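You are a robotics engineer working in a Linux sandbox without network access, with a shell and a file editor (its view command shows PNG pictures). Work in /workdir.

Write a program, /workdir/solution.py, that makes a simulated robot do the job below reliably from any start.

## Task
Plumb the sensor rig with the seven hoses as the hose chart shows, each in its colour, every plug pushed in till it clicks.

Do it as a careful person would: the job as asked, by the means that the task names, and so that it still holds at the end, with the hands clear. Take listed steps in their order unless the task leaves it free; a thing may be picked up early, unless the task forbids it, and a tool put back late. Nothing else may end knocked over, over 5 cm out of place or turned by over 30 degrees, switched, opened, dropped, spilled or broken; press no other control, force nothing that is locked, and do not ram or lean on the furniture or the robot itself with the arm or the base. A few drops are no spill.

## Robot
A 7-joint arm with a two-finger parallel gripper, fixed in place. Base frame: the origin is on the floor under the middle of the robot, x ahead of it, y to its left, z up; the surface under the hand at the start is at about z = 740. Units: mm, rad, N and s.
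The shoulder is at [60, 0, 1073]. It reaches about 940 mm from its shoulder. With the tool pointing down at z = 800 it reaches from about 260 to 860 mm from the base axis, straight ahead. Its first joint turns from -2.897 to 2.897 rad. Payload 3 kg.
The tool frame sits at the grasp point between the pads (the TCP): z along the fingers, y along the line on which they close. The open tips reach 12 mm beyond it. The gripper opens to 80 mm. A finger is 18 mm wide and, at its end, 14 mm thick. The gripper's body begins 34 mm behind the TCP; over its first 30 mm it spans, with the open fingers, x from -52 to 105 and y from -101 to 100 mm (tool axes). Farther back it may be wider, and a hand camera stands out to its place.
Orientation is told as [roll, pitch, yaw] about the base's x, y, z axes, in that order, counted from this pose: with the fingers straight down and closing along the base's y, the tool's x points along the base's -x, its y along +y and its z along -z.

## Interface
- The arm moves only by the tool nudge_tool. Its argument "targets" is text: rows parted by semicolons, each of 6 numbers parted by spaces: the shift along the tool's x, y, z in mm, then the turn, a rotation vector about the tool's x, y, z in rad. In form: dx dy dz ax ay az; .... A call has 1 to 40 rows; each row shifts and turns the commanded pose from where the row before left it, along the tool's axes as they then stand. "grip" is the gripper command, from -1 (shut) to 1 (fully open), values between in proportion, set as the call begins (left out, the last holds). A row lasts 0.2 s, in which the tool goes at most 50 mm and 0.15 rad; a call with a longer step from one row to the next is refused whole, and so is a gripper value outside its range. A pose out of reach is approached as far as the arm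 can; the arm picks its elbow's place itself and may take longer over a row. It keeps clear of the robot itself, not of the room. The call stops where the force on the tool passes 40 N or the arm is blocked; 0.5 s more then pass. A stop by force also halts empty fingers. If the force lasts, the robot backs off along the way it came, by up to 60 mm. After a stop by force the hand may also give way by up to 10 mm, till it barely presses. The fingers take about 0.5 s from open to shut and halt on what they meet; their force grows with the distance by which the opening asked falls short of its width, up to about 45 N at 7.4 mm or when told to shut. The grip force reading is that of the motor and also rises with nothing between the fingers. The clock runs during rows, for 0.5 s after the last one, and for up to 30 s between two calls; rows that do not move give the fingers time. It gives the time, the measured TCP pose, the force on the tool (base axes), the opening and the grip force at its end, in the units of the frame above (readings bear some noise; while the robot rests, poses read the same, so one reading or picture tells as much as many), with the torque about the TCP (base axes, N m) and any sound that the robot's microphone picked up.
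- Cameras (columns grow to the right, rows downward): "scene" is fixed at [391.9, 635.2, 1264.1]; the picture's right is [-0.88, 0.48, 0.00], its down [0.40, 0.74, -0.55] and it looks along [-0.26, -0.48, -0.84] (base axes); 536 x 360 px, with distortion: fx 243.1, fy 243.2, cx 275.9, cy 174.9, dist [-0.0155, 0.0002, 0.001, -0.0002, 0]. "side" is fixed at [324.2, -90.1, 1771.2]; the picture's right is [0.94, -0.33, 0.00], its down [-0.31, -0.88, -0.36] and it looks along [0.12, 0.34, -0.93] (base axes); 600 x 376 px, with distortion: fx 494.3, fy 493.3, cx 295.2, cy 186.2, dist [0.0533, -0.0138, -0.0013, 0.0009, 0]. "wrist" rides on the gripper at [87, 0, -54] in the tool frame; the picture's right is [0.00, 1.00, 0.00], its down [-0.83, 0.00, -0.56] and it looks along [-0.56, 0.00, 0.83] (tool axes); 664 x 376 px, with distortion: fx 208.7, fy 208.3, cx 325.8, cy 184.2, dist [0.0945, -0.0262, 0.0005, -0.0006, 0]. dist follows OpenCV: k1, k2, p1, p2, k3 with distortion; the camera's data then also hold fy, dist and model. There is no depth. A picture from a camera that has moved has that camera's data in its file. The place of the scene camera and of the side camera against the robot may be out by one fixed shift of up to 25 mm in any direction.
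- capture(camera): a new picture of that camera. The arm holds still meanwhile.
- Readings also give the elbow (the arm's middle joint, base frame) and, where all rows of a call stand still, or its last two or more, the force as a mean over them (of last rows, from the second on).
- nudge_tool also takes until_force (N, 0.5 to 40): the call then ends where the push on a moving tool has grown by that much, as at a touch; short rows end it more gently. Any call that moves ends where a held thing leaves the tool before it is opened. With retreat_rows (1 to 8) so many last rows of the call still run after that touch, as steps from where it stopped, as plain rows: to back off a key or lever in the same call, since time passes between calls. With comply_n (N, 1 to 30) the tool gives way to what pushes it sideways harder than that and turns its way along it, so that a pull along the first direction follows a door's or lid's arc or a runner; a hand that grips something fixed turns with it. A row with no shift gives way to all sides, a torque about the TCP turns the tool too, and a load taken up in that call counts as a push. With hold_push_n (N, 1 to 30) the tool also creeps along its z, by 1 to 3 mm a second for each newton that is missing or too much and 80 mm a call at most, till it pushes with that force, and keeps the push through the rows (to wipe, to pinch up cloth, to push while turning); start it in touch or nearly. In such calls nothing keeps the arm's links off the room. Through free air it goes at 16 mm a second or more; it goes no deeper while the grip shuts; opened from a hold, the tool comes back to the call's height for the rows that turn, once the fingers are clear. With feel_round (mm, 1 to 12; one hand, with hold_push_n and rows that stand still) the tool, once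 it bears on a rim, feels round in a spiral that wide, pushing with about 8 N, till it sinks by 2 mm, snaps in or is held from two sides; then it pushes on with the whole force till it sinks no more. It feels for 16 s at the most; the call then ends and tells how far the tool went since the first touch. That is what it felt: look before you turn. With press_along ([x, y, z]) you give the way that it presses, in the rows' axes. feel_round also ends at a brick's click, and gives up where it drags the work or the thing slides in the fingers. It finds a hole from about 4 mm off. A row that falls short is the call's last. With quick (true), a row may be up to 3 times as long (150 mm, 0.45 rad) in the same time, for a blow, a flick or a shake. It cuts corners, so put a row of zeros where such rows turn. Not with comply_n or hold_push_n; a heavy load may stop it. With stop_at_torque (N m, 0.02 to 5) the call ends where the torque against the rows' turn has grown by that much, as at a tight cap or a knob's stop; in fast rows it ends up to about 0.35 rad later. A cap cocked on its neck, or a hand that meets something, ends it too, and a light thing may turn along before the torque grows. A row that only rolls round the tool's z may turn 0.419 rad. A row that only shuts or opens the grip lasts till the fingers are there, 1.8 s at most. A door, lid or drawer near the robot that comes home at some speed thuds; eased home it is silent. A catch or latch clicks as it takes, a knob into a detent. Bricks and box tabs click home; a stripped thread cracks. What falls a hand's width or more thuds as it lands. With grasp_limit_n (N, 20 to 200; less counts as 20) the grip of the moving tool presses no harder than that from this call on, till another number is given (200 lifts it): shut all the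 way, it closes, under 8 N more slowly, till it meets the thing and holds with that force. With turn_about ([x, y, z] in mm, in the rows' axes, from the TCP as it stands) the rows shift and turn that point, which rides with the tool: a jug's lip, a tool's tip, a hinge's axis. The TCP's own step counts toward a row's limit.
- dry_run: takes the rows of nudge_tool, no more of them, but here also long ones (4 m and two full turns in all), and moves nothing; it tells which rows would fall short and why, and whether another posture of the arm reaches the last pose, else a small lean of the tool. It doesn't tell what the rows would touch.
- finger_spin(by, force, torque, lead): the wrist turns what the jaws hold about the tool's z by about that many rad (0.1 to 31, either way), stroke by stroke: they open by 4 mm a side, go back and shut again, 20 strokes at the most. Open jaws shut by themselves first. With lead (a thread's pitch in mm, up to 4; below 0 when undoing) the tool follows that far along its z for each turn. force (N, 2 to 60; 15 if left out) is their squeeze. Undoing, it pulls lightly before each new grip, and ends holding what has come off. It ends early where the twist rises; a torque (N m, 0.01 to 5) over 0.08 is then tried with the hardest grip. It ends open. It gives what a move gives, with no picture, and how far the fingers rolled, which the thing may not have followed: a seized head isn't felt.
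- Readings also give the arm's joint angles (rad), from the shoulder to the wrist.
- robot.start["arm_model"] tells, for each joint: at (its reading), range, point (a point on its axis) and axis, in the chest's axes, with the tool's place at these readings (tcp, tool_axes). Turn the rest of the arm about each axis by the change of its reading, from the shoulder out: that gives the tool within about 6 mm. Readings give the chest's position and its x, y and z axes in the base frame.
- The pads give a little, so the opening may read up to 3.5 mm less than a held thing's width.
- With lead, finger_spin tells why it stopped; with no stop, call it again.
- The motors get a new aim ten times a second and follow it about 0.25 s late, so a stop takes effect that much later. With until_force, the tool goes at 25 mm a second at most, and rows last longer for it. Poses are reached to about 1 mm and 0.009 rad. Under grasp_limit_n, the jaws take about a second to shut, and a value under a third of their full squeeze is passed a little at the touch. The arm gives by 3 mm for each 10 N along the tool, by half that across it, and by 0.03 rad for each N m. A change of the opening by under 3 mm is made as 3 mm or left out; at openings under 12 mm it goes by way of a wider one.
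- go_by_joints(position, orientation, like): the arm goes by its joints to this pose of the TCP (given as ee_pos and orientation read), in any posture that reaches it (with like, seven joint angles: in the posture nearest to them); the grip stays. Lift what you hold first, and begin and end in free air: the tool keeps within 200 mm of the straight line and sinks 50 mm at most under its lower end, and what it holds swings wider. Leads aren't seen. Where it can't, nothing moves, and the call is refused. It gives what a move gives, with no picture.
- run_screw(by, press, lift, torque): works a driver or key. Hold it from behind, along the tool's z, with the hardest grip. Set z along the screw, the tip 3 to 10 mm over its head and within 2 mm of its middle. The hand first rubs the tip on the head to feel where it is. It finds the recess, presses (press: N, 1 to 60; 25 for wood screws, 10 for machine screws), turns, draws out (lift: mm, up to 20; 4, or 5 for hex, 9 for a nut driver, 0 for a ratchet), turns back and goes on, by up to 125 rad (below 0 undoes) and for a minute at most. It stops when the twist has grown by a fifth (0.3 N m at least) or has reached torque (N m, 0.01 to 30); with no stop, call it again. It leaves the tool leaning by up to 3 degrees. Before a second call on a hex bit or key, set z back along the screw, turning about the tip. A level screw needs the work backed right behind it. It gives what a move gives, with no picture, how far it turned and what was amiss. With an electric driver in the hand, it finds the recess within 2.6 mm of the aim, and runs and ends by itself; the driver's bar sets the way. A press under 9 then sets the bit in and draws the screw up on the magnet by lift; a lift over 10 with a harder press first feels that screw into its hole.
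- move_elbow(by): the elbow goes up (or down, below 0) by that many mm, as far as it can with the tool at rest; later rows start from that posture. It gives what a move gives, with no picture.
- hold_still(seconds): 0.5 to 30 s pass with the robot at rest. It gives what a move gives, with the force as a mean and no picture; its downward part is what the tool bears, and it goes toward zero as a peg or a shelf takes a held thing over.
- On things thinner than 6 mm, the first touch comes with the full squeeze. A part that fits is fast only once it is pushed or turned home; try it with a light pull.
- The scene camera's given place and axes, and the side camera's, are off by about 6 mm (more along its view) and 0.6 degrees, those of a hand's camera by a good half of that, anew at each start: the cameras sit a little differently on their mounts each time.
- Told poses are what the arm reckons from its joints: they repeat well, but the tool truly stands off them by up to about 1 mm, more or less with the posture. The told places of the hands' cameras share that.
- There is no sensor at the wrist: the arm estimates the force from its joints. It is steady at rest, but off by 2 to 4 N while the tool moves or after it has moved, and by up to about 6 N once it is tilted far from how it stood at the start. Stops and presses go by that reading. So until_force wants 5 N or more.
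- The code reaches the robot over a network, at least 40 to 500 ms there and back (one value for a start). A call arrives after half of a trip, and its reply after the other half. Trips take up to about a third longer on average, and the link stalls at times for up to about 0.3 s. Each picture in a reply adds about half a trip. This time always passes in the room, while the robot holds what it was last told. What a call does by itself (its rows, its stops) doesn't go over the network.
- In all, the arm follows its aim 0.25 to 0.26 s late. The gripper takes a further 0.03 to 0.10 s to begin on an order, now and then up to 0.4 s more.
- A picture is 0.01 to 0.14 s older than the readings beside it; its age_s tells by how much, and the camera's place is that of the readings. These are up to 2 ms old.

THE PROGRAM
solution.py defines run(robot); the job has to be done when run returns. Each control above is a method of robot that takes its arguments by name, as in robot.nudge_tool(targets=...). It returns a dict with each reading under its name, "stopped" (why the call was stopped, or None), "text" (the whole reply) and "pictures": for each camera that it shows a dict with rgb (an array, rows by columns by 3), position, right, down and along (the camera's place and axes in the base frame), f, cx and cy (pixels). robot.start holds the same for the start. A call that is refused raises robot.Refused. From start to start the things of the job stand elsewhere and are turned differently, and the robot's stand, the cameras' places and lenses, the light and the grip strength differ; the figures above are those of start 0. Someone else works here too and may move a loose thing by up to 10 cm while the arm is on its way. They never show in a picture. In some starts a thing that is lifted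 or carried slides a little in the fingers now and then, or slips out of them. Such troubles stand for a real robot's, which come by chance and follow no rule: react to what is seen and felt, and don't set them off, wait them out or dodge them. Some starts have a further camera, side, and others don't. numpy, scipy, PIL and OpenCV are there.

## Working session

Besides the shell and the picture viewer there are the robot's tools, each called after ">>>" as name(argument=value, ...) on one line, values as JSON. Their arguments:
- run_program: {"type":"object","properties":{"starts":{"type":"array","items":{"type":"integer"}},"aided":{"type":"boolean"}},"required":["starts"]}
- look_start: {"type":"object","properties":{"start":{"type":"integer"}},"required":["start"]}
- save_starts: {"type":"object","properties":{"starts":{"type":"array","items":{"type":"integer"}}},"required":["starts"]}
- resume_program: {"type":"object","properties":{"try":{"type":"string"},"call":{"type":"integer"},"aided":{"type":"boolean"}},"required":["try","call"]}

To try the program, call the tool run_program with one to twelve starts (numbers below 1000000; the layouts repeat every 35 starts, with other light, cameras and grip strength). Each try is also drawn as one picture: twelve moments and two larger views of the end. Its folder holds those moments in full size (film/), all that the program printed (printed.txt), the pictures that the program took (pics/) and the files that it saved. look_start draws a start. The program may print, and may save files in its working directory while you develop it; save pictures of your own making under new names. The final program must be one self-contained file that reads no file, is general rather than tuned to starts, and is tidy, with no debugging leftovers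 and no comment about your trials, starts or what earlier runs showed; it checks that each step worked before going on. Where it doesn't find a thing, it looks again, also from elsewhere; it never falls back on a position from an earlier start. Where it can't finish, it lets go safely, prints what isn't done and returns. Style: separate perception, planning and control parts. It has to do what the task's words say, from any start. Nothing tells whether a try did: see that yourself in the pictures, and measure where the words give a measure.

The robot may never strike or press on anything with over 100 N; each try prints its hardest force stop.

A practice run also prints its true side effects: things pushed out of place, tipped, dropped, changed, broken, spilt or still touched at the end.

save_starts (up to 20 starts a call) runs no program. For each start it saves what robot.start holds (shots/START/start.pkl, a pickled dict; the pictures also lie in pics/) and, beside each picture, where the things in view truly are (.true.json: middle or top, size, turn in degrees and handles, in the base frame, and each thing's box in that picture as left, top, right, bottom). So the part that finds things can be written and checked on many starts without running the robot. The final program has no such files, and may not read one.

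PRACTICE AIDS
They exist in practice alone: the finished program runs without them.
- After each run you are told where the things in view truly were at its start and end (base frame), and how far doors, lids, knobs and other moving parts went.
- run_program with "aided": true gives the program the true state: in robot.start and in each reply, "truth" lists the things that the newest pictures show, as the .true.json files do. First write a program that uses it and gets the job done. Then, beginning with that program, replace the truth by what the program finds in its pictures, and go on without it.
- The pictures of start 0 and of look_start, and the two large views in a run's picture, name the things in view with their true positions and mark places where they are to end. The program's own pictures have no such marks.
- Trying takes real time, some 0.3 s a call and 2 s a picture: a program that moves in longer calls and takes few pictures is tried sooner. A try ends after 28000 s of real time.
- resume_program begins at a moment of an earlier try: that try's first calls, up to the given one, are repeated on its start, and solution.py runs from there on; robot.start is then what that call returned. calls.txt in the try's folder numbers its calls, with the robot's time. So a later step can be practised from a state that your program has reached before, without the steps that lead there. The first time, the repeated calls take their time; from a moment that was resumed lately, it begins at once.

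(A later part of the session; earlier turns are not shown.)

```bash
cd /workdir; grep -v "pic " runs/015_start12/log.txt | cut -c1-260 | head -30; grep -v "pic " runs/015_start19/log.txt | cut -c1-220 | head -50
```

```text
  25.7 loose_plugs  -> [Plug([ -8.9 181.7  14.5] h262 r-0 s0.92) Plug([ 28.9 176.4  14.5] h262 r-0 s0.92)]
  25.7 loose_plugs  -> [Plug([-42.9 185.8  14.5] h263 r-0 s0.88) Plug([-80.5 191.   14.5] h263 r-0 s0.87)]
  25.7 loose_plugs  -> [Plug([ 62.5 171.6  14.5] h263 r-0 s0.85) Plug([100.4 166.3  14.5] h262 r-0 s0.85)]
  25.7 loose_plugs  -> [Plug([134.9 162.2  14.5] h263 r-0 s0.85) Plug([172.2 156.9  14.5] h263 r-0 s0.89)]
  45.9    dry no
  45.9    dry no
  48.8 loose_plugs  -> [Plug([  71.9 -298.7   14.5] h84 r0 s1.00) Plug([ 110.4 -299.9   14.5] h84 r0 s0.82) Plug([ -71.4 -294.2   14.5] h89 r0 s0.91) Plug([ -18.7 -296.    14.5] h92 r0 s0.89) Plug([-109.6 -293.2   14.5] h89 r0 s0.83) Plug([  19.8 -297.2   14.5
  48.8 plan_lay_out  -> [70.87 G Plug([  77.7 -354.2   14.5] h262 r0 s0.00)]
  48.8 plan_lay_out  -> [71.02 G Plug([  77.7 -354.2   14.5] h262 r0 s0.00)]
  48.8 plan_lay_out  -> [167.06 G Plug([ -74.4 -259.8   14.5] h214 r0 s0.00)]
  48.8 plan_lay_out  -> [51.58 G Plug([   1.5 -329.    14.5] h241 r0 s0.00)]
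  48.8 plan_lay_out  -> [167.34 G Plug([ -74.4 -259.8   14.5] h214 r0 s0.00)]
  48.8 plan_lay_out  -> [51.54 G Plug([   1.5 -329.    14.5] h241 r0 s0.00)]
  59.9 loose_plugs  -> [Plug([  71.9 -298.6   14.5] h89 r0 s0.82) Plug([ -19.1 -296.    14.5] h87 r0 s0.94) Plug([ -71.4 -294.4   14.5] h87 r0 s0.91) Plug([ 110.7 -299.9   14.5] h88 r0 s0.72) Plug([-109.6 -293.2   14.5] h87 r0 s0.80) Plug([  19.2 -297.3   14.5
  59.9 plan_lay_out  -> [70.70 G Plug([  77.7 -354.2   14.5] h262 r0 s0.00)]
  59.9 plan_lay_out  -> [50.20 G Plug([   1.5 -329.    14.5] h241 r0 s0.00)]
  59.9 plan_lay_out  -> [163.62 G Plug([ -74.4 -259.8   14.5] h214 r0 s0.00)]
  59.9 plan_lay_out  -> [70.85 G Plug([  77.7 -354.2   14.5] h262 r0 s0.00)]
  59.9 plan_lay_out  -> [163.90 G Plug([ -74.4 -259.8   14.5] h214 r0 s0.00)]
  59.9 plan_lay_out  -> [50.15 G Plug([   1.5 -329.    14.5] h241 r0 s0.00)]
  77.1      #45 Pose([ -17.4 -293.3   23.4] h251 t-30) F [0.2, 2.9, 2.4] 26.9  stopped in row 8: the force on the tool changed by as much as was asked; the commanded pose now lies on the row's line, as far along as the tool got
  79.3 pick  -> Plug([ -19.2 -296.7   14.5] h271 r-0 s1.00)
  79.3 plan_lay_out  -> [50.19 G Plug([   1.5 -329.    14.5] h241 r0 s0.00)]
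  79.3 plan_insertion  -> Ins(Pose([ 111.7 -138.5   85.9] h150 t35))
  86.3 lay_out TROUBLE a pose was out of reach
  86.3 plan_set_down  -> Plug([  -0.4 -362.2   14.5] h272 r0 s0.00)
  88.0 set_down TROUBLE a pose was out of reach
  88.0 plumb TROUBLE a pose was out of reach
  88.0 Traceback (most recent call last):
  File "solution.py", line 1149, in plumb
  18.0 loose_plugs  -> [Plug([-129.4  214.2   14.5] h270 r-0 s0.91) Plug([-91.2 214.   14.5] h270 r-0 s0.92)]
  18.0 loose_plugs  -> [Plug([-202.6  217.9    6.5] h269 r-0 s1.00) Plug([-163.2  217.7    6.5] h268 r-0 s1.00)]
  18.0 loose_plugs  -> [Plug([-19.2 213.5  14.5] h269 r-0 s0.89) Plug([-57.2 213.7  14.5] h271 r-0 s0.83)]
  18.0 loose_plugs  -> [Plug([ 53.  213.   14.5] h270 r-0 s0.86) Plug([ 14.9 213.2  14.5] h270 r-0 s0.89)]
  40.0    dry no
  41.4 loose_plugs  -> [Plug([  47.4 -275.4   14.5] h92 r0 s1.00) Plug([  85.7 -273.4   14.5] h91 r0 s1.00) Plug([ -95.2 -284.    14.5] h92 r0 s0.88) Plug([-133.1 -286.4   14.5] h93 r0 s0.79) Plug([ -43.2 -280.9   14.5] 
  41.4 plan_lay_out  -> [65.35 G Plug([  66.8 -352.4   14.5] h259 r0 s0.00)]
  41.4 plan_lay_out  -> [65.39 G Plug([  66.8 -352.4   14.5] h259 r0 s0.00)]
  41.4 plan_lay_out  -> [173.35 G Plug([ -52.5 -287.1   14.5] h223 r0 s0.00)]
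  41.4 plan_lay_out  -> [174.10 G Plug([ -52.5 -287.1   14.5] h223 r0 s0.00)]
  41.4 plan_lay_out  -> [55.61 G Plug([ -17.6 -317.1   14.5] h235 r0 s0.00)]
  41.4 plan_lay_out  -> [55.53 G Plug([ -17.6 -317.1   14.5] h235 r0 s0.00)]
  49.5 loose_plugs  -> [Plug([  47.6 -276.4   14.5] h90 r0 s1.00) Plug([  85.9 -274.4   14.5] h87 r0 s1.00) Plug([ -95.3 -284.6   14.5] h93 r0 s0.87) Plug([ -43.1 -281.7   14.5] h92 r0 s0.90) Plug([-133.4 -286.7   14.5] 
  49.5 plan_lay_out  -> [64.25 G Plug([  66.8 -352.4   14.5] h259 r0 s0.00)]
  49.5 plan_lay_out  -> [64.29 G Plug([  66.8 -352.4   14.5] h259 r0 s0.00)]
  49.5 plan_lay_out  -> [173.28 G Plug([ -52.5 -287.1   14.5] h223 r0 s0.00)]
  49.5 plan_lay_out  -> [60.48 G Plug([ -17.6 -317.1   14.5] h235 r0 s0.00)]
  49.5 plan_lay_out  -> [174.04 G Plug([ -52.5 -287.1   14.5] h223 r0 s0.00)]
  49.5 plan_lay_out  -> [60.40 G Plug([ -17.6 -317.1   14.5] h235 r0 s0.00)]
  64.0      #44 Pose([ -41.2 -277.1   23.4] h254 t-40) F [-1.8, 0.7, 1.3] 26.7  stopped in row 7: the force on the tool changed by as much as was asked; the commanded pose now lies on the row's line, as far along as the 
  65.7 pick  -> Plug([ -42.5 -281.7   14.5] h274 r-0 s1.00)
  65.7 plan_lay_out  -> [60.47 G Plug([ -17.6 -317.1   14.5] h235 r0 s0.00)]
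  65.7 plan_insertion  -> Ins(Pose([ 110.8 -140.1   87. ] h129 t25))
  81.5 lay_out  -> None
  81.5 rig moved [-0.9  0.2 -0. ] 0.19
  83.4 held slide -2.5 y 0.7 score 0.43 Hold([-2.7  0.  10.1] 40)
  84.5      #55 rim [ 0.7 -0.8  2.5] home [-12.9  -0.8  10. ] true [-10.8  -0.7  21.3] hand [-3.9  0.6  9.4] tilt 154 F [ 0.2 -3.7  0. ] 11.6  
  86.2      #56 rim [ 0.4 -0.7  0.5] home [-13.2  -0.7   8. ] true [-11.    0.3  19.3] hand [-3.8 -0.3  9.4] tilt 154 F [ 2.1 -2.8  1.5] 11.6  stopped in r
  87.5      #57 rim [ 0.8 -0.6  0.5] home [-12.9  -0.6   8. ] true [-11.    0.3  19.3] hand [-4.1 -0.2  9.5] tilt 154 F [ 0.8 -3.4  0.2] 11.9  
  90.4      #58 rim [13.1  0.8  0.4] home [-0.6  0.8  7.9] true [ 2.   1.5 19.3] hand [-3.5 -0.1  9.1] tilt 154 F [ 1.1 -2.6  4.6] 11.9  
  91.2      #59 rim [13.2  0.8  0.4] home [-0.5  0.8  7.9] true [ 2.   1.5 19.3] hand [-3.6 -0.1  9.2] tilt 154 F [ 1.6 -2.5  4.2] 11.6  
  92.7      #60 rim [12.8  0.6  0.2] home [-0.9  0.6  7.7] true [ 1.   1.4 19.3] hand [-4.2 -0.1  9.3] tilt 154 F [ 3.7  0.2 16.3] 11.6  
  93.9      #61 rim [12.6  0.4 -0. ] home [-1.   0.4  7.5] true [ 1.   1.4 19.3] hand [-4.1 -0.3  9. ] tilt 153 F [ 2.4  0.3 19.6] 11.6  
  95.0      #62 rim [12.4  0.3 -0.3] home [-1.2  0.3  7.2] true [ 1.   1.4 19.3] hand [-3.9 -0.4  8.7] tilt 153 F [ 0.8 -0.1 22.6] 11.6  
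  96.2      #63 rim [11.9  1.1 -0.1] home [-1.8  1.1  7.4] true [ 1.   1.4 19.3] hand [-3.4  0.4  8.6] tilt 151 F [ 0.2 -0.1 22.3] 11.6  
  97.3      #64 rim [10.6  0.  -0.4] home [-3.1  0.   7.1] true [-0.9  1.  18.3] hand [-4.1 -0.3  9.4] tilt 148 F [ 0.   1.5 20.6] 11.6  
  98.5      #65 rim [11.4 -1.2 -0.7] home [-2.3 -1.2  6.8] true [ 0.2  0.2 18.3] hand [-3.6 -0.7  9.1] tilt 149 F [-1.5  2.  25. ] 11.6  
  99.6      #66 rim [12.8 -0.3 -0.7] home [-0.8 -0.3  6.8] true [ 1.2  0.4 19.3] hand [-3.9  0.1  8.7] tilt 153 F [-2.  -0.9 26. ] 11.6  
 100.8      #67 rim [10.8  1.5 -1.3] home [-2.9  1.5  6.2] true [-0.1  2.2 18.3] hand [-3.6  0.1  8.5] tilt 147 F [-1.7 -0.8 23.5] 11.6  
 101.9      #68 rim [12.6 -0.3 -6.5] home [-1.  -0.3  1. ] true [ 2.2  0.6 13.3] hand [-3.9 -0.1  7.8] tilt 139 F [ 6.4  0.2 17.5] 11.6  
 103.1      #69 rim [13.9 -1.6 -6.7] home [ 0.2 -1.6  0.8] true [ 2.4 -0.4 13.3] hand [-4.4 -0.4  8.4] tilt 143 F [ 6.8  2.1 22.4] 11.6  
 104.2      #70 rim [15.2 -0.7 -7.2] home [ 1.5 -0.7  0.3] true [ 3.3 -0.3 13.3] hand [-4.3  0.3  8.3] tilt 147 F [ 6.2  1.  25.4] 11.6  
 105.4      #71 rim [14.   0.8 -6.7] home [0.3 0.8 0.8] true [ 3.2  0.7 13.3] hand [-3.7  0.8  8.1] tilt 143 F [ 7.   1.5 27.2] 11.6  
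 106.6      #72 rim [12.4 -0.5 -6.5] home [-1.3 -0.5  1. ] true [ 2.2  0.6 13.3] hand [-3.6 -0.3  7.8] tilt 139 F [ 7.1  1.7 26.3] 11.6  
 107.9      #73 rim [13.7 -1.9 -7. ] home [ 0.1 -1.9  0.5] true [ 2.4 -0.4 13.3] hand [-4.3 -0.7  8.1] tilt 142 F [ 6.5  2.8 31.7] 11.6  
 109.0      #74 rim [14.7 -0.3 -7.2] home [ 1.  -0.3  0.3] true [ 3.3 -0.3 13.3] hand [-3.8  0.8  8.1] tilt 145 F [ 3.   0.7 30.2] 11.6  
 110.2      #75 rim [13.3  0.8 -7. ] home [-0.4  0.8  0.5] true [ 2.   1.5 13.3] hand [-4.2  0.1  8. ] tilt 141 F [ 6.8  2.1 30.3] 11.6  
 111.3      #76 rim [11.6 -0.7 -7. ] home [-2.1 -0.7  0.5] true [ 1.2  0.4 13.3] hand [-4.  -0.2  7.4] tilt 136 F [ 7.8  2.6 31.1] 11.6  
 111.3 push_home False
 113.6 insert TROUBLE the plug did not click into port G
```

```bash
cd /workdir; for r in 015_start0 015_start5; do echo $r; grep -v "pic [0-9]*$\|dry no\|plan_lay\|loose_plugs" runs/$r/log.txt | awk '/held slide/{n=0} {n++} /#[0-9]* rim/{ if (n>7 && $0 !~ /snap/) next} {print}' | cut -c1-165 | sed 's/stopped in.*/STOP/' ; done | head -150
```

```text
015_start0
  60.1 pick TROUBLE the white plug is no longer where it was
  76.9 pick TROUBLE the white plug is no longer where it was
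  92.1 pick TROUBLE the white plug is no longer where it was
 109.1 pick TROUBLE a pose was out of reach
 128.9      #94 Pose([-118.9 -318.7   25.1] h85 t-35) F [-0.9, 0.0, -0.2] 26.9  STOP
 130.6 pick  -> Plug([-118.4 -313.9   14.5] h85 r0 s0.80)
 130.6 plan_insertion  -> Ins(Pose([ 110.4 -140.2   86.5] h125 t30))
 142.1 lay_out  -> None
 142.1 rig moved [ 1.  -1.1 -0. ] -0.02
 144.1 held slide 2.6 y -0.5 score 0.55 Hold([-2.3  0.  10. ] 35)
 145.0      #105 rim [-0.3 -0.   4.6] home [-16.1  -0.   11.6] true [-11.4  -1.5  22.5] hand [ 1.4  1.  12.9] tilt 26 F [-0.8  2.  -0.1] 11.3  
 147.1      #106 rim [-0.  -0.1  0.9] home [-15.9  -0.1   7.9] true [-11.4  -1.5  19.5] hand [ 0.8  0.9 12.4] tilt 26 F [-1.2  1.5  0. ] 11.3  STOP
 148.3      #107 rim [ 0.2 -0.1  0.9] home [-15.7  -0.1   7.9] true [-11.4  -1.5  19.5] hand [ 0.8  1.  12.5] tilt 26 F [0.2 3.1 0.4] 11.8  
 151.3      #108 rim [15.8 -0.2  0.4] home [-0.  -0.2  7.4] true [ 4.9 -1.7 18.5] hand [ 1.6  1.  12.6] tilt 29 F [ 0.   2.  -0.3] 12.0  
 152.1      #109 rim [15.9 -0.2  0.4] home [ 0.1 -0.2  7.4] true [ 4.9 -1.7 18.5] hand [ 1.5  1.  12.7] tilt 29 F [ 0.1  2.1 -0.1] 11.5  
 153.7      #110 rim [16.2 -0.2 -5.1] home [ 0.4 -0.2  1.9] true [ 5.9 -1.5 13.5] hand [ 1.8  0.9 11.9] tilt 29 F [0.2 4.1 4.1] 11.5  
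 170.3 push_home False
 171.9 insert TROUBLE the plug did not click into port G
 171.9 plan_set_down  -> Plug([ -80.5 -312.4   14.5] h78 r0 s0.00)
 178.6      #127 Pose([ -80.8 -317.6   26.5] h78 t-35) F [-0.2, 0.6, -0.8] 11.8  STOP
 180.8 set_down  -> None
 183.3 plumb [. white FG] -> None
 198.5      #143 Pose([ -77.9 -318.    24.8] h66 t-40) F [0.1, -3.4, 0.5] 26.7  STOP
 200.4 pick  -> Plug([ -75.8 -313.    14.5] h66 r0 s1.00)
 200.4 plan_insertion  -> Ins(Pose([ 111.2 -187.9   87. ] h135 t25))
 212.0 lay_out  -> None
 212.0 rig moved [-0.3  1.5  0. ] 0.06
 213.9 held slide 0.5 y -0.5 score 0.58 Hold([-2.7  0.  10.1] 40)
 214.8      #154 rim [-0.5 -0.2  3.6] home [-15.5  -0.2  10.8] true [-11.5  -0.6  21.5] hand [-0.7  1.4 11.9] tilt 26 F [ 2.4  2.2 -1.1] 11.3  
 216.4      #155 rim [-0.2 -0.1  1.1] home [-15.2  -0.1   8.3] true [-11.5  -0.6  19.5] hand [-1.2  1.5 11.6] tilt 26 F [1.9 3.7 0.4] 11.3  STOP
 217.7      #156 rim [-0.2 -0.1  1.1] home [-15.2  -0.1   8.3] true [-11.5  -0.6  19.5] hand [-1.2  1.5 11.6] tilt 26 F [1.6 3.7 0.3] 11.8  
 220.7      #157 rim [12.7 -0.1  2. ] home [-2.3 -0.1  9.2] true [-1.5 -0.6 19.5] hand [-3.4  1.5 13.7] tilt 7 F [-2.1  2.7  2.5] 12.0  
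 221.9      #158 rim [13.2 -0.3  2. ] home [-1.8 -0.3  9.2] true [-0.5 -0.6 19.5] hand [-3.   1.3 13.4] tilt 6 F [-3.1  2.   1.5] 11.3  
 223.6      #159 rim [13.1 -0.4 -0.7] home [-1.9 -0.4  6.5] true [-0.5 -0.6 17.5] hand [-3.1  1.2 12.8] tilt 6 F [ 0.8  4.8 12.2] 11.3  
 235.3      #169 rim [14.2 -0.3 -8.3] home [-0.8 -0.3 -1.1] true [ 0.5 -0.6 12.5] hand [-3.5  1.4 10.7] tilt 2 F [ 4.1  5.9 22.2] 11.8 snap 
 235.3 push_home True
 236.3      #170 Pose([ 100.9 -178.5   79.1] h134 t29) F [-0.7, -3.1, 11.2] 11.8  
 239.1 insert [. H Ins(Pose([ 110.1 -189.3   87. ] h135 t25))] -> None
 254.2      #184 Pose([ -47.  -336.1   28. ] h246 t-45) F [-1.6, -1.0, 2.5] 26.7  STOP
 255.6      #185 Pose([ -47.2 -335.9   27.8] h246 t-45) F [-1.6, -0.2, 2.8] 26.7  STOP
 257.3 pick  -> Plug([ -49.8 -340.5   14.5] h246 r0 s1.00)
 257.3 plan_insertion  -> Ins(Pose([ 3.1 -4.5 83.4] h125 t20))
 266.1 carry  -> None
 266.1 rig moved [-0.  -1.3 -0. ] -0.01
 268.1 held slide 0.3 y -1.1 score 0.56 Hold([-3.1  0.  10.1] 45)
 269.0      #194 rim [-0.4 -0.1  3.6] home [-15.3  -0.1  10.9] true [-14.1  -2.3  21.5] hand [-3.9  0.8 12.9] tilt 25 F [1.1 2.6 0.1] 11.5  
 270.6      #195 rim [0.1 0.1 1.4] home [-14.8   0.1   8.7] true [-14.1  -2.3  19.5] hand [-4.4  0.9 12.9] tilt 25 F [ 1.7  2.7 -0.4] 11.5  STOP
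 271.9      #196 rim [0.1 0.1 1.4] home [-14.8   0.1   8.7] true [-14.2  -1.3  19.5] hand [-4.6 -0.  13. ] tilt 25 F [ 1.7  2.9 -0.4] 12.0  
 274.9      #197 rim [14.6  0.4 -0.6] home [-0.3  0.4  6.7] true [ 1.1 -1.6 17.5] hand [-3.9  0.6 12.6] tilt 32 F [ 1.6  3.6 -0.2] 12.0  
 276.1      #198 rim [14.6  0.5 -0.6] home [-0.2  0.5  6.7] true [ 1.1 -1.6 17.5] hand [-4.   0.7 12.7] tilt 32 F [ 1.1  3.5 -1.3] 11.5  
 277.7      #199 rim [15.9 -0.4 -5. ] home [ 1.  -0.4  2.3] true [ 3.2 -2.3 13.5] hand [-3.3  0.5 12. ] tilt 35 F [4.7 2.7 6.8] 11.5  
 289.5 push_home False
 291.1 insert TROUBLE the plug did not click into port V
 291.1 plan_set_down  -> Plug([ -73.3 -309.5   14.5] h215 r0 s0.00)
 297.7      #212 Pose([ -69.9 -307.    33.6] h215 t-45) F [-2.8, -0.9, 0.9] 11.8  STOP
 299.8 set_down  -> None
 317.3      #228 Pose([ -58.6 -293.5   24.6] h204 t-40) F [0.1, -0.3, -0.5] 26.7  STOP
 319.0 pick  -> Plug([ -63.3 -295.5   14.5] h204 r0 s1.00)
 319.0 plan_insertion  -> Ins(Pose([ 2.9 -4.2 83. ] h125 t25))
 326.1 carry  -> None
 326.1 rig moved [0.6 0.3 0. ] -0.12
 328.4 held slide -1.2 y -1.0 score 0.57 Hold([-2.7  0.  10.1] 40)
 329.5      #237 rim [-0.4  0.3  4. ] home [-14.6   0.3  11.4] true [-9.6 -1.2 23.5] hand [-1.   0.6  8.6] tilt 17 F [ 0.9  4.6 -1.8] 11.8  
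 331.3      #238 rim [-0.5  0.4  1.4] home [-14.8   0.4   8.8] true [-9.6 -1.2 20.5] hand [-0.7  0.7  8.9] tilt 17 F [2.5 4.7 2.8] 11.8  STOP
 332.7      #239 rim [-0.5  0.4  1.4] home [-14.8   0.4   8.8] true [-9.6 -1.2 20.5] hand [-0.7  0.7  8.9] tilt 17 F [1.4 3.9 0.8] 12.2  
 335.7      #240 rim [12.5  0.1  0.8] home [-1.7  0.1  8.2] true [ 0.6 -1.4 19.5] hand [-3.1  0.7 10.5] tilt 2 F [-4.7  3.3  3.8] 12.2  
 336.9      #241 rim [12.8  0.3  0.9] home [-1.4  0.3  8.3] true [ 0.6 -1.4 19.5] hand [-3.3  0.8 10.7] tilt 1 F [-4.8  1.9  2. ] 11.8  
 338.5      #242 rim [12.7  0.1 -2.4] home [-1.5  0.1  5. ] true [ 1.6 -1.2 16.5] hand [-2.5  0.5 10. ] tilt 1 F [-4.7  6.9 15.3] 11.8  
 341.0      #244 rim [13.6  0.1 -6.2] home [-0.6  0.1  1.2] true [ 1.6 -1.2 12.5] hand [-3.   0.5 10.6] tilt 2 F [-2.9  6.5 16.9] 11.8 snap 
 341.0 push_home True
 344.3 insert [. V Ins(Pose([ 2.2 -4.  83. ] h125 t25))] -> None
 344.3 plumb [. white HV] -> None
 359.2      #259 Pose([-109.2  165.    24.9] h270 t-45) F [-3.8, -3.2, -2.0] 26.9  STOP
 360.9 pick  -> Plug([-109.9  159.7   14.5] h269 r0 s1.00)
 360.9 plan_insertion  -> Ins(Pose([ -33.1 -123.7   73.4] h55 t20))
 378.8 lay_out  -> None
 378.8 rig moved [-0.4  1.3  0. ] 0.27
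 380.9 held slide -0.3 y -1.0 score 0.83 Hold([-3.1  0.  10.1] 45)
 382.0      #271 rim [0.3 0.1 3.6] home [-14.3   0.1  10.9] true [-10.7   0.8  21.5] hand [-2.  -0.1 11.6] tilt 25 F [-0.   0.9  0.8] 11.3  
 384.1      #272 rim [0.5 0.  1.3] home [-14.1   0.    8.6] true [-10.6   1.8  19.5] hand [-2.1 -1.2 11.3] tilt 26 F [-0.5  2.2  0.1] 11.3  STOP
 385.3      #273 rim [0.5 0.  1.3] home [-14.1   0.    8.6] true [-10.6   1.8  19.5] hand [-2.1 -1.2 11.3] tilt 26 F [-0.6  1.9 -0.2] 11.8  
 388.3      #274 rim [13.8 -0.   0.4] home [-0.8 -0.   7.7] true [ 2.6  1.5 18.5] hand [-2.2 -1.  11.4] tilt 26 F [0.4 2.4 0.1] 11.8  
 389.1      #275 rim [13.8  0.2  0.6] home [-0.9  0.2  7.9] true [ 2.6  1.5 18.5] hand [-2.  -0.8 11.6] tilt 25 F [-0.4  2.4 -0.3] 11.3  
 390.6      #276 rim [15.9 -0.2 -4.5] home [ 1.3 -0.2  2.8] true [ 4.6  1.2 13.5] hand [-2.3 -0.8 11.6] tilt 27 F [2.7 1.7 5.5] 11.3  
 409.4 push_home False
 410.9 insert TROUBLE the plug did not click into port C
 410.9 plan_set_down  -> Plug([-137.8 -348.1   14.5] h53 r0 s0.00)
 417.6      #295 Pose([-141.2 -354.    26.7] h53 t-45) F [1.4, -1.9, -0.3] 11.3  STOP
 419.7 set_down  -> None
 434.3      #311 Pose([-151.2 -352.7   25.3] h63 t-40) F [0.7, -2.5, 0.7] 27.3  STOP
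 436.0 pick  -> Plug([-149.  -349.    14.5] h63 r0 s0.84)
 436.0 plan_insertion  -> Ins(Pose([ -32.9 -123.4   73. ] h55 t25))
 446.2 lay_out  -> None
 446.2 rig moved [-0.7 -0.7  0. ] 0.00
 448.5 held slide -0.0 y -0.9 score 0.71 Hold([-2.7  0.  10.1] 40)
 449.4      #322 rim [ 0.7 -0.2  4.7] home [-14.   -0.2  11.9] true [-7.1  0.5 23.5] hand [ 1.4 -0.8  9.4] tilt 36 F [-1.7  1.7  0. ] 11.8  
 451.8      #323 rim [ 0.4 -0.2 -1.5] home [-14.3  -0.2   5.7] true [-7.1  0.5 17.5] hand [ 1.6 -0.7  9.1] tilt 36 F [-1.6 -0.   0.6] 11.8  STOP
 453.1      #324 rim [ 0.4 -0.2 -1.4] home [-14.3  -0.2   5.8] true [-7.1  0.5 17.5] hand [ 1.6 -0.7  9.2] tilt 36 F [-1.7 -0.2  0.2] 12.2  
 456.1      #325 rim [14.4 -0.1 -2.6] home [-0.3 -0.1  4.6] true [ 6.1  0.2 16.5] hand [ 0.7 -0.4  9.4] tilt 36 F [-2.4  1.2  0.6] 12.2  
 457.3      #326 rim [14.4 -0.2 -2.6] home [-0.3 -0.2  4.6] true [ 6.1  0.2 16.5] hand [ 0.8 -0.5  9.4] tilt 36 F [-2.2  1.   0.3] 11.8  
 458.9      #327 rim [14.4 -0.4 -5.6] home [-0.3 -0.4  1.6] true [ 6.1  0.2 13.5] hand [ 0.8 -0.7  9.3] tilt 36 F [-3.   4.4 13.3] 11.8  
 477.6 push_home False
 479.2 insert TROUBLE the plug did not click into port C
 479.2 plan_set_down  -> Plug([-137.5 -348.5   14.5] h53 r0 s0.00)
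 486.2      #346 Pose([-142.2 -352.5   25.3] h53 t-40) F [1.4, -3.2, -0.7] 11.8  STOP
 488.4 set_down  -> None
 503.6      #362 Pose([-142.8 -351.4   25.1] h58 t-45) F [-0.4, -3.2, -0.2] 26.7  STOP
 505.3 pick  -> Plug([-140.2 -346.6   14.5] h59 r0 s0.88)
 505.3 plan_insertion  -> Ins(Pose([ -33.2 -123.7   73.4] h55 t20))
 515.6 lay_out  -> None
 515.6 rig moved [-0.  0.  0.] -0.05
 517.7 held slide 0.1 y -0.7 score 0.80 Hold([-3.1  0.  10.1] 45)
 518.6      #373 rim [-0.3  0.6  2.8] home [-15.    0.6  10.1] true [-9.   0.7 21.5] hand [ 0.2 -0.4 10.3] tilt 36 F [-0.9  1.6  0.1] 11.8  
 521.5      #374 rim [-0.1 -0.3 -4.3] home [-14.9  -0.3   3. ] true [-9.2 -0.2 14.5] hand [-0.1 -0.2 10.4] tilt 36 F [-1.4  2.   0.8] 11.8  STOP
 522.8      #375 rim [-0.2  0.  -3.9] home [-15.    0.    3.4] true [-10.    0.9  15.5] hand [-0.9 -1.1 10. ] tilt 36 F [0.1 0.4 1.1] 12.2  
 525.8      #376 rim [10.6  0.1 -1.5] home [-4.2  0.1  5.8] true [-1.9  0.5 18.5] hand [-3.7 -0.6 10.4] tilt 9 F [-7.6 -2.6  9.5] 12.4  
 527.0      #377 rim [10.7  0.1 -1.5] home [-4.   0.1  5.8] true [-1.9  0.5 18.5] hand [-3.8 -0.5 10.5] tilt 9 F [-8.5 -2.3  9.2] 12.0  
 528.6      #378 rim [11.7 -0.1 -3.1] home [-3.1 -0.1  4.2] true [-1.9  0.5 16.5] hand [-4.5 -0.8 11.2] tilt 8 F [-5.4  3.6 24.2] 12.0  
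 535.6      #384 rim [14.  -0.4 -7.5] home [-0.8 -0.4 -0.2] true [ 0.   0.2 13.5] hand [-4.7 -0.7 10.3] tilt 3 F [-4.4  2.4 20. ] 12.0 snap 
 535.6 push_home True
 539.1 insert [. C Ins(Pose([ -33.1 -123.8   73.4] h55 t20))] -> None
 553.0      #399 Pose([ -74.4 -299.5   25. ] h225 t-45) F [0.2, -1.2, 0.9] 26.9  STOP
 554.7 pick  -> Plug([ -78.  -303.4   14.5] h225 r0 s0.93)
 554.7 plan_insertion  -> Ins(Pose([ 28.9 -42.4  83.4] h55 t20))
 563.5 carry  -> None
 563.5 rig moved [ 0.4 -0.4  0. ] 0.03
 565.6 held slide -1.3 y -0.7 score 0.78 Hold([-3.1  0.  10.1] 45)
 566.6      #408 rim [-0.4 -0.4  4.1] home [-14.6  -0.4  11.5] true [-12.    0.3  22.5] hand [-3.3 -0.7 10.6] tilt 25 F [-1.5  1.9 -0.4] 11.5  
 568.4      #409 rim [-0.2 -0.4  1.2] home [-14.4  -0.4   8.6] true [-11.    0.1  19.5] hand [-2.5 -0.5 10.4] tilt 25 F [-1.1  2.1  0.1] 11.5  STOP
 569.7      #410 rim [-0.2 -0.4  1.3] home [-14.4  -0.4   8.7] true [-11.    0.1  19.5] hand [-2.5 -0.5 10.5] tilt 25 F [-1.2  2.  -0.1] 12.0  
 572.6      #411 rim [12.7 -0.6  1. ] home [-1.5 -0.6  8.4] true [-0.8  0.4 19.5] hand [-5.  -0.9 11.1] tilt 5 F [-6.2  1.8  4.8] 12.0  
 573.9      #412 rim [13.1 -0.6  0.9] home [-1.1 -0.6  8.3] true [ 0.2  0.2 19.5] hand [-4.5 -0.8 10.9] tilt 4 F [-5.1  3.   4.4] 11.8  
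 575.5      #413 rim [13.3 -0.4 -1.6] home [-0.9 -0.4  5.8] true [ 0.2  0.2 16.5] hand [-4.5 -0.5 11.4] tilt 4 F [-5.8  6.2 18.7] 11.8  
 581.4      #418 rim [14.1 -1.9 -5.3] home [-0.  -1.9  2.1] true [ 0.  -0.8 13.5] hand [-5.7 -1.  11.1] tilt 4 F [-5.9  5.7 21.3] 11.8 snap 
 581.4 push_home True
 585.3 insert [. 2 Ins(Pose([ 28.8 -41.9  83.4] h55 t20))] -> None
 585.3 plumb [. yellow 2C] -> None
 601.4      #433 Pose([ 35.1 162.4  25.1] h270 t-45) F [-0.5, 0.0, 0.7] 26.7  STOP
 603.2 pick  -> Plug([ 34.8 158.2  14.5] h270 r0 s0.99)
 603.2 plan_insertion  -> Ins(Pose([-33.4 -32.7  83.4] h285 t20))
 615.1 lay_out  -> None
 615.1 rig moved [-1.2  1.1 -0. ] -0.05
 617.0 held slide -0.8 y 0.5 score 0.76 Hold([-3.1  0.  10.1] 45)
 618.1      #444 rim [-0.1  0.   3.8] home [-14.5   0.   11.2] F [ 1.4 -1.6 -0.5] 11.3  
 620.2      #445 rim [-0.3  0.3  0.3] home [-14.7   0.3   7.7] F [-0.9 -1.2 -1.3] 11.3  STOP
 621.5      #446 rim [-0.3  0.4  0.3] home [-14.7   0.4   7.7] F [-1.  -1.  -1.6] 11.8  
 624.4      #447 rim [13.1  0.3 -0.1] home [-1.3  0.3  7.3] F [-3.1 -3.5  4.6] 12.0  
 625.2      #448 rim [13.3  0.2 -0.1] home [-1.1  0.2  7.3] F [-3.6 -4.   4.8] 11.8  
 626.8      #449 rim [13.4  0.3 -3. ] home [-1.   0.3  4.4] F [-4.  -4.5 17.8] 11.8  
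```

```bash
cd /workdir; grep -n "pic [0-9]*$\|pick" runs/015_start0/log.txt | head -40 | tr '\n' ' '; cat dev/crop.py
```

```text
1:   4.8    pic 1 2:   7.7    pic 2 3:  10.6    pic 3 4:  12.6    pic 4 5:  16.4    pic 5 6:  17.8    pic 6 7:  19.9    pic 7 12:  39.3    pic 8 13:  40.6    pic 9 15:  42.1    pic 10 23:  49.9    pic 11 24:  52.0    pic 12 32:  60.1    pic 13 33:  60.1 pick TROUBLE the white plug is no longer where it was 40:  68.6    pic 14 41:  69.9    pic 15 48:  76.9    pic 16 49:  76.9 pick TROUBLE the white plug is no longer where it was 55:  83.9    pic 17 56:  85.2    pic 18 64:  92.1    pic 19 65:  92.1 pick TROUBLE the white plug is no longer where it was 72:  99.2    pic 20 74: 100.5    pic 21 82: 107.3    pic 22 83: 109.1 pick TROUBLE a pose was out of reach 90: 115.1    pic 23 91: 117.2    pic 24 99: 125.5    pic 25 101: 130.6 pick  -> Plug([-118.4 -313.9   14.5] h85 r0 s0.80) 105: 142.1    pic 26 107: 144.1    pic 27 109: 144.1 port G score 0.88 [-3.   0.1 -0. ] pic 27 140: 186.6    pic 28 141: 187.9    pic 29 149: 195.0    pic 30 151: 200.4 pick  -> Plug([ -75.8 -313.    14.5] h66 r0 s1.00) 155: 212.0    pic 31 157: 213.9    pic 32 159: 213.9 port H score 0.88 [-1.3  1.5 -0. ] pic 32 import sys,cv2,numpy as np,glob
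# crop.py run x0 y0 x1 y1 scale cols n n n
run=sys.argv[1]; x0,y0,x1,y1=map(int,sys.argv[2:6]); sc=float(sys.argv[6]); cols=int(sys.argv[7]); T=[]
for n in sys.argv[8:]:
    r=run
    if ':' in n: r,n=n.split(':')
    f=sorted(glob.glob('/workdir/runs/%s/pics/*_wrist.png'%r))[int(n)]
    t=cv2.resize(cv2.imread(f)[y0:y1,x0:x1],None,fx=sc,fy=sc,interpolation=cv2.INTER_CUBIC); cv2.putText(t,n,(2,12),0,0.45,(0,255,255)); T.append(t)
while len(T)%cols: T.append(T[0]*0)
cv2.imwrite('/workdir/view/a.png',np.vstack([np.hstack(T[i:i+cols]) for i in range(0,len(T),cols)]))
```

```bash
cd /workdir; awk '/def push_home/,/def insert/' runs/012_start0/solution.py; grep -v "pic [0-9]*$\|dry no\|plan_lay\|loose_plugs" runs/012_start5/log.txt | grep -A7 "held slide" | cut -c1-165 | sed 's/stopped in.*/STOP/' | head -40; python3 dev/crop.py 015_start0 130 60 530 376 1.3 2 13 16 22 25
```

```text
    def push_home(self, insertion):
        """Set the tip on the rim, slide it into the hole, swing the plug upright and push; tells if it clicked."""
        arm = self.arm
        arm.clicked = False
        arm.move(insertion.on_rim.shifted(UP * 4), speed=40)
        if not arm.feel(insertion.on_rim.shifted(UP * -6), speed=5, force=6):
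            return False
        way = (insertion.home.position - arm.aim) * [1, 1, 0]
        arm.shift(rest=1, grip=-1, grasp_limit_n=20)
        arm.shift(*[way / 12 - UP * 0.1] * 12)
        arm.shift(rest=1, grip=-1, grasp_limit_n=200)
        arm.shift(*[UP * -1.5] * 4)
        while not arm.clicked and arm.pose.position[2] > insertion.home.position[2] - 4 and arm.force[2] < 34:
            if not arm.shift(UP * -1.5):
                break
        return arm.clicked

    def insert(self, name, colour, insertion):
 346.1 held slide -1.0 y 0.9 score 0.93 Hold([-3.1  0.  10.1] 45)
 347.2      #195 rim [0.1 0.1 3.4] home [-14.9   0.1  10.7] true [-10.5   0.8  21.8] hand [-2.  -0.1 10.5] tilt 28 F [-0.3 -1.3  1.3] 11.6  
 349.6      #196 rim [-0.4 -0.3 -1.9] home [-15.3  -0.3   5.4] true [-11.4   1.   15.8] hand [-2.2 -0.5 11.4] tilt 28 F [-0.   0.4  1.8] 11.6  STOP
 350.9      #197 rim [-0.4  0.1 -1.9] home [-15.4   0.1   5.4] true [-11.4   1.   15.8] hand [-2.2 -0.1 11.3] tilt 28 F [ 0.9 -2.6  2.9] 11.9  
 353.9      #198 rim [13.7  0.1 -2. ] home [-1.3  0.1  5.3] true [-1.2  1.3 16.8] hand [-6.2 -0.5 11.7] tilt 1 F [-5.1 -2.1  7.7] 12.2  
 355.1      #199 rim [13.9  0.2 -2.1] home [-1.1  0.2  5.2] true [-1.2  1.3 16.8] hand [-6.4 -0.4 11.7] tilt 1 F [-4.  -1.7  8.9] 11.9  
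 356.5      #200 rim [14.1  0.2 -5.1] home [-0.8  0.2  2.2] true [-1.2  1.3 12.8] hand [-6.2 -0.3 12.7] tilt 2 F [-3.2 -3.  15.9] 11.9  
 357.2      #201 rim [14.   0.2 -6.8] home [-0.9  0.2  0.5] true [-1.2  1.3 11.8] hand [-6.4 -0.3 12. ] tilt 2 F [-3.4 -3.4 17.4] 11.9 snap 
--
 387.6 held slide -0.7 y 0.7 score 0.86 Hold([-3.1  0.  10.1] 45)
 388.8      #224 rim [0.  0.3 3.5] home [-15.    0.3  10.8] true [-10.5   1.9  22.8] hand [-2.2 -0.4  9.8] tilt 25 F [-1.5  0.4  1.7] 11.6  
 391.3      #225 rim [ 0.7 -0.2 -2.4] home [-14.3  -0.2   4.9] true [-10.5   1.9  16.8] hand [-2.8 -0.9 10.2] tilt 25 F [-0.2  0.3  3.3] 11.6  STOP
 392.1      #226 rim [ 0.7 -0.2 -2.4] home [-14.3  -0.2   4.9] true [-10.5   1.9  16.8] hand [-2.8 -0.9 10.2] tilt 25 F [-0.1  0.8  2.5] 11.9  
 395.1      #227 rim [14.  -0.1 -2.6] home [-1.  -0.1  4.7] true [-0.5  1.9 16.8] hand [-5.9 -0.9 11.1] tilt 2 F [-3.  -0.5  5.2] 12.2  
 396.3      #228 rim [14.3 -0.  -2.7] home [-0.7 -0.   4.6] true [-0.5  1.9 16.8] hand [-6.2 -0.8 11.2] tilt 3 F [-3.3 -1.8  5. ] 11.6  
 397.7      #229 rim [14.8 -0.  -3.5] home [-0.2 -0.   3.8] true [-0.5  1.9 15.8] hand [-6.6 -0.8 11.5] tilt 4 F [-4.3 -3.3 17.6] 11.6  
 398.4      #230 rim [15.3  0.2 -3.8] home [0.3 0.2 3.5] true [ 0.5  1.9 14.8] hand [-5.8 -0.6 12. ] tilt 6 F [-4.3 -4.  23.6] 11.9  
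--
 526.4 held slide -1.7 y 0.8 score 0.90 Hold([-3.1  0.  10.1] 45)
 527.5      #306 rim [-0.1  0.1  3.3] home [-14.7   0.1  10.6] F [-0.4  1.3  2.2] 11.2  
 529.7      #307 rim [ 0.4 -0.2 -1.7] home [-14.2  -0.2   5.6] F [-1.  -0.1  2.8] 11.2  STOP
 531.0      #308 rim [ 0.3 -0.2 -1.7] home [-14.3  -0.2   5.6] F [-1.5  0.4  2.5] 11.9  
 534.4      #309 rim [12.6  0.2 -1.2] home [-2.   0.2  6.1] F [-5.4 -0.1  6.9] 11.9  
 535.2      #310 rim [12.8  0.1 -1.3] home [-1.8  0.1  6. ] F [-5.8 -1.9  6.7] 11.6  
 536.5      #311 rim [12.9  0.1 -3. ] home [-1.7  0.1  4.3] F [-5.6 -4.2 16.7] 11.6  
 537.3      #312 rim [13.  -0.1 -3.8] home [-1.7 -0.1  3.5] F [-6.  -4.6 20. ] 11.6  
--
 568.8 held slide 3.6 y 0.8 score 0.59 Hold([-2.7  0.  10.1] 40)
 569.8      #337 rim [0.1 0.2 4.7] home [-16.7   0.2  11.5] F [-0.5  0.9  0.9] 11.2  
 572.2      #338 rim [ 0.3  0.  -1.7] home [-16.5   0.    5.1] F [-0.1 -1.5  2.3] 11.2  STOP
 573.0      #339 rim [ 0.3  0.  -1.7] home [-16.5   0.    5.1] F [ 0.  -1.3  2. ] 11.6  
 575.9      #340 rim [16.2  0.4 -2.5] home [-0.6  0.4  4.3] F [ 0.1 -0.6 -0.9] 11.6  
 577.2      #341 rim [16.2  0.4 -2.5] home [-0.6  0.4  4.3] F [ 0.2 -0.7 -0.8] 11.2  
 578.5      #342 rim [16.3  0.3 -6.2] home [-0.5  0.3  0.6] F [-1.1 -1.3  9.9] 11.2  
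 579.3      #343 rim [16.4  0.2 -6.2] home [-0.4  0.2  0.6] F [-1.4 -2.3 13.3] 11.2  
```

View /workdir/view/a.png

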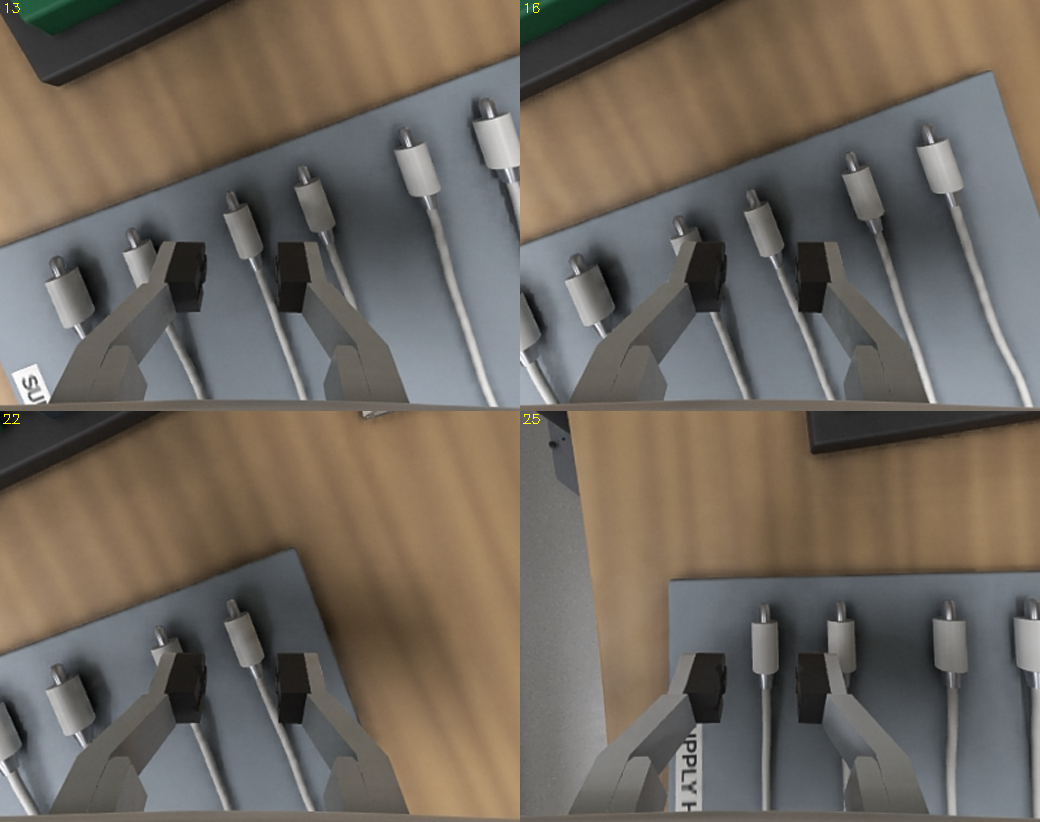

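```bash
cd /workdir; sed -n '98,108p;188,196p;266,273p' runs/015_start0/calls.txt | cut -c1-140; grep -l feel_round runs/*/solution.py; grep -v "pic [0-9]*$\|dry no\|plan_lay\|loose_plugs" runs/015_start5/log.txt | awk '/held slide/{n=0} {n++} /#[0-9]* rim/{ if (n>7 && $0 !~ /snap/) next} {print}' | cut -c1-165 | sed 's/stopped in.*/STOP/' | head -48; grep " port " runs/015_start{0,5}/log.txt | cut -c1-100
```

```text
98 132.2 s nudge_tool
99 135.8 s nudge_tool
100 137.2 s nudge_tool
101 142.1 s nudge_tool
102 142.2 s capture
103 144.1 s nudge_tool
104 144.1 s capture
105 145.0 s nudge_tool
106 147.1 s nudge_tool
107 148.3 s nudge_tool
108 151.3 s nudge_tool
188 257.8 s dry_run
189 259.5 s nudge_tool
190 266.1 s nudge_tool
191 266.2 s capture
192 268.1 s nudge_tool
193 268.1 s capture
194 269.0 s nudge_tool
195 270.6 s nudge_tool
196 271.9 s nudge_tool
266 374.4 s nudge_tool
267 378.8 s nudge_tool
268 378.8 s capture
269 380.9 s nudge_tool
270 381.0 s capture
271 382.0 s nudge_tool
272 384.1 s nudge_tool
273 385.3 s nudge_tool
runs/006_start0/solution.py
runs/007_start0/solution.py
runs/010_start0/solution.py
  62.1      #43 Pose([ -28.5 -289.9   22.9] h91 t-45) F [0.0, -1.6, 2.4] 27.1  STOP
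  63.8 pick  -> Plug([ -28.3 -284.9   14.5] h91 r0 s0.73)
  63.8 plan_insertion  -> Ins(Pose([ 111.1 -140.4   87.4] h129 t20))
  74.9 lay_out  -> None
  74.9 rig moved [-1.4  0.1 -0. ] 0.19
  76.7 held slide -0.4 y -1.1 score 0.66 Hold([-3.1  0.  10.1] 45)
  77.8      #54 rim [-0.3  0.1  4.2] home [-14.8   0.1  11.6] true [-10.7  -1.8  21.7] hand [-1.2  0.6 11.7] tilt 25 F [-0.4  0.3  1.3] 11.2  
  80.0      #55 rim [-0.3  0.1  0.1] home [-14.8   0.1   7.5] true [-10.7  -1.8  17.7] hand [-1.2  0.6 11.7] tilt 25 F [-2.5 -1.7  1.3] 11.2  STOP
  81.3      #56 rim [-0.4  0.5 -0.1] home [-14.9   0.5   7.3] true [-10.7  -1.8  17.7] hand [-1.3  0.9 11.4] tilt 30 F [-1.1 -1.3  0.1] 11.9  
  84.3      #57 rim [14.4  0.3 -1.5] home [-0.2  0.3  5.9] true [ 4.1 -1.2 15.7] hand [-1.   0.2 12. ] tilt 30 F [-0.4 -0.5 -0.8] 11.9  
  85.5      #58 rim [14.4  0.3 -1.5] home [-0.2  0.3  5.9] true [ 4.1 -1.2 15.7] hand [-1.   0.2 12. ] tilt 30 F [-1.6 -0.9 -0.3] 11.6  
  87.1      #59 rim [14.3  0.2 -5.9] home [-0.3  0.2  1.5] true [ 4.1 -1.2 11.7] hand [-1.   0.1 11.5] tilt 30 F [1.4 0.3 7.4] 11.6  
 106.4 push_home False
 107.9 insert TROUBLE the plug did not click into port G
 107.9 plan_set_down  -> Plug([   1.8 -301.4   14.5] h83 r0 s0.00)
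 114.8      #78 Pose([   2.6 -308.1   26.7] h83 t-45) F [0.6, -0.9, 6.8] 11.9  STOP
 117.1 set_down  -> None
 134.3      #94 Pose([  18.7 -316.1   23. ] h53 t-45) F [1.2, 0.1, 2.9] 26.7  STOP
 136.1 pick  -> Plug([  21.  -312.7   14.5] h53 r0 s1.00)
 136.1 plan_insertion  -> Ins(Pose([ 111.  -140.4   87.4] h129 t20))
 147.2 lay_out  -> None
 147.2 rig moved [0.2 0.2 0. ] -0.08
 149.1 held slide -0.6 y -0.2 score 0.65 Hold([-3.1  0.  10.1] 45)
 150.2      #105 rim [-0.2  0.2  4.6] home [-14.7   0.2  12. ] true [-10.8  -1.7  21.7] hand [-1.5  1.3 12. ] tilt 24 F [-0.3 -1.9  0.6] 11.9  
 152.4      #106 rim [-0.1 -0.4  0.1] home [-14.6  -0.4   7.5] true [-10.8  -1.7  17.7] hand [-1.7  0.7 11.6] tilt 24 F [-0.3 -0.5  1.6] 11.9  STOP
 153.6      #107 rim [-0.1 -0.4  0.1] home [-14.6  -0.4   7.5] true [-10.8  -1.7  17.7] hand [-1.7  0.7 11.6] tilt 24 F [-0.2 -0.5  1.7] 12.2  
 156.6      #108 rim [13.9 -0.4 -1.8] home [-0.6 -0.4  5.6] true [ 3.4 -1.9 15.7] hand [-1.5  0.9 11.6] tilt 27 F [-0.7  0.4  0.3] 12.2  
 157.8      #109 rim [14.1  0.1 -1.3] home [-0.4  0.1  6.1] true [ 4.  -1.1 16.7] hand [-1.3  0.6 11. ] tilt 27 F [-0.4 -0.5 -0.5] 11.9  
 159.4      #110 rim [14.8 -0.6 -6. ] home [ 0.3 -0.6  1.4] true [ 4.8 -1.8 11.7] hand [-1.   0.6 11.2] tilt 27 F [ 4.  -0.2  5.8] 11.6  
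 178.0 push_home False
 179.6 insert TROUBLE the plug did not click into port G
 179.6 plan_set_down  -> Plug([   1.  -302.1   14.5] h82 r0 s0.00)
 186.6      #129 Pose([   0.9 -308.5   24.3] h82 t-45) F [3.0, 0.6, 3.0] 11.9  STOP
 188.7 set_down  -> None
 205.8      #145 Pose([  -2.6 -307.7   22.5] h63 t-45) F [0.6, 0.6, 3.9] 26.7  STOP
 207.6 pick  -> Plug([   0.6 -303.8   14.5] h64 r0 s1.00)
 207.6 plan_insertion  -> Ins(Pose([ 111.  -140.4   87.4] h129 t20))
 218.3 lay_out  -> None
 218.3 rig moved [-0.2 -0.2 -0. ] 0.05
 220.3 held slide 0.0 y -0.9 score 0.65 Hold([-3.1  0.  10.1] 45)
 221.3      #156 rim [-0.6  0.   4. ] home [-15.4   0.   11.3] true [-11.4  -2.6  21.7] hand [-1.4  1.4 11.9] tilt 25 F [-1.8 -2.  -0.1] 11.6  
 223.2      #157 rim [-0.3  0.1 -0.3] home [-15.    0.1   7. ] true [-10.8  -1.9  17.7] hand [-1.2  0.7 11.5] tilt 26 F [-1.  -1.6  0.1] 11.6  STOP
 224.0      #158 rim [-0.2  0.1 -0.3] home [-14.9   0.1   7. ] true [-10.8  -1.9  17.7] hand [-1.3  0.7 11.5] tilt 26 F [-1.  -1.6  0.2] 11.6  
 226.9      #159 rim [14.1 -0.3 -1.7] home [-0.6 -0.3  5.6] true [ 3.5 -2.  16.7] hand [-1.5  0.4 11.2] tilt 29 F [-0.6 -1.8 -0.5] 11.9  
 228.2      #160 rim [14.1 -0.3 -1.7] home [-0.6 -0.3  5.6] true [ 3.5 -2.  15.7] hand [-1.1  0.4 12.1] tilt 29 F [-0.5 -1.7 -0.4] 11.6  
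 229.8      #161 rim [14.4 -0.4 -6.4] home [-0.3 -0.4  0.9] true [ 4.2 -2.7 11.7] hand [-0.9  1.  11.3] tilt 29 F [ 0.9 -0.8  6.4] 11.6  
 248.5 push_home False
 250.1 insert TROUBLE the plug did not click into port G
runs/015_start0/log.txt: 144.1 port G score 0.88 [-3.   0.1 -0. ] pic 27
runs/015_start0/log.txt: 171.9 insert TROUBLE the plug did not click into port G
runs/015_start0/log.txt: 213.9 port H score 0.88 [-1.3  1.5 -0. ] pic 32
runs/015_start0/log.txt: 268.1 port V score 0.88 [-1.1 -0.3 -0. ] pic 37
runs/015_start0/log.txt: 291.1 insert TROUBLE the plug did not click into port V
runs/015_start0/log.txt: 328.4 port V score 0.89 [-1.   0.2 -0. ] pic 42
runs/015_start0/log.txt: 380.9 port C score 0.87 [-2.6  1.6 -0. ] pic 47
runs/015_start0/log.txt: 410.9 insert TROUBLE the plug did not click into port C
runs/015_start0/log.txt: 448.5 port C score 0.88 [-2.5  0.8 -0. ] pic 52
runs/015_start0/log.txt: 479.2 insert TROUBLE the plug did not click into port C
runs/015_start0/log.txt: 517.7 port C score 0.89 [-2.3  0.5 -0. ] pic 57
runs/015_start0/log.txt: 565.6 port 2 score 0.88 [-1.5  0.7 -0. ] pic 62
runs/015_start0/log.txt: 617.0 port 4 score 0.89 [ 0.4 -0.6 -0. ] pic 67
runs/015_start0/log.txt: 660.9 port A score 0.89 [ 0.1 -0.2 -0. ] pic 72
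runs/015_start0/log.txt: 691.7 insert TROUBLE the plug did not click into port A
runs/015_start0/log.txt:1009.3 port 1 score 0.40 [ 6.3 -0.6 -0. ] pic 112
runs/015_start0/log.txt:1024.4 insert TROUBLE the plug did not click into port 1
runs/015_start0/log.txt:1067.1 port 1 score 0.88 [-2.2  0.8 -0. ] pic 117
runs/015_start0/log.txt:1097.0 insert TROUBLE the plug did not click into port 1
runs/015_start0/log.txt:1137.5 port 1 score 0.89 [-1.7  0.4 -0. ] pic 122
runs/015_start0/log.txt:1167.5 insert TROUBLE the plug did not click into port 1
runs/015_start0/log.txt:    raise Trouble("the plug did not click into port %s" % name)
runs/015_start0/log.txt:<run_path>.Trouble: the plug did not click into port 1
runs/015_start5/log.txt:  76.7 port G score 0.91 [-1.3 -0.2 -0. ] pic 15
runs/015_start5/log.txt: 107.9 insert TROUBLE the plug did not click into port G
runs/015_start5/log.txt: 149.1 port G score 0.91 [-1.  -0.4 -0. ] pic 20
runs/015_start5/log.txt: 179.6 insert TROUBLE the plug did not click into port G
runs/015_start5/log.txt: 220.3 port G score 0.91 [-0.7 -0.4 -0. ] pic 25
runs/015_start5/log.txt: 250.1 insert TROUBLE the plug did not click into port G
```

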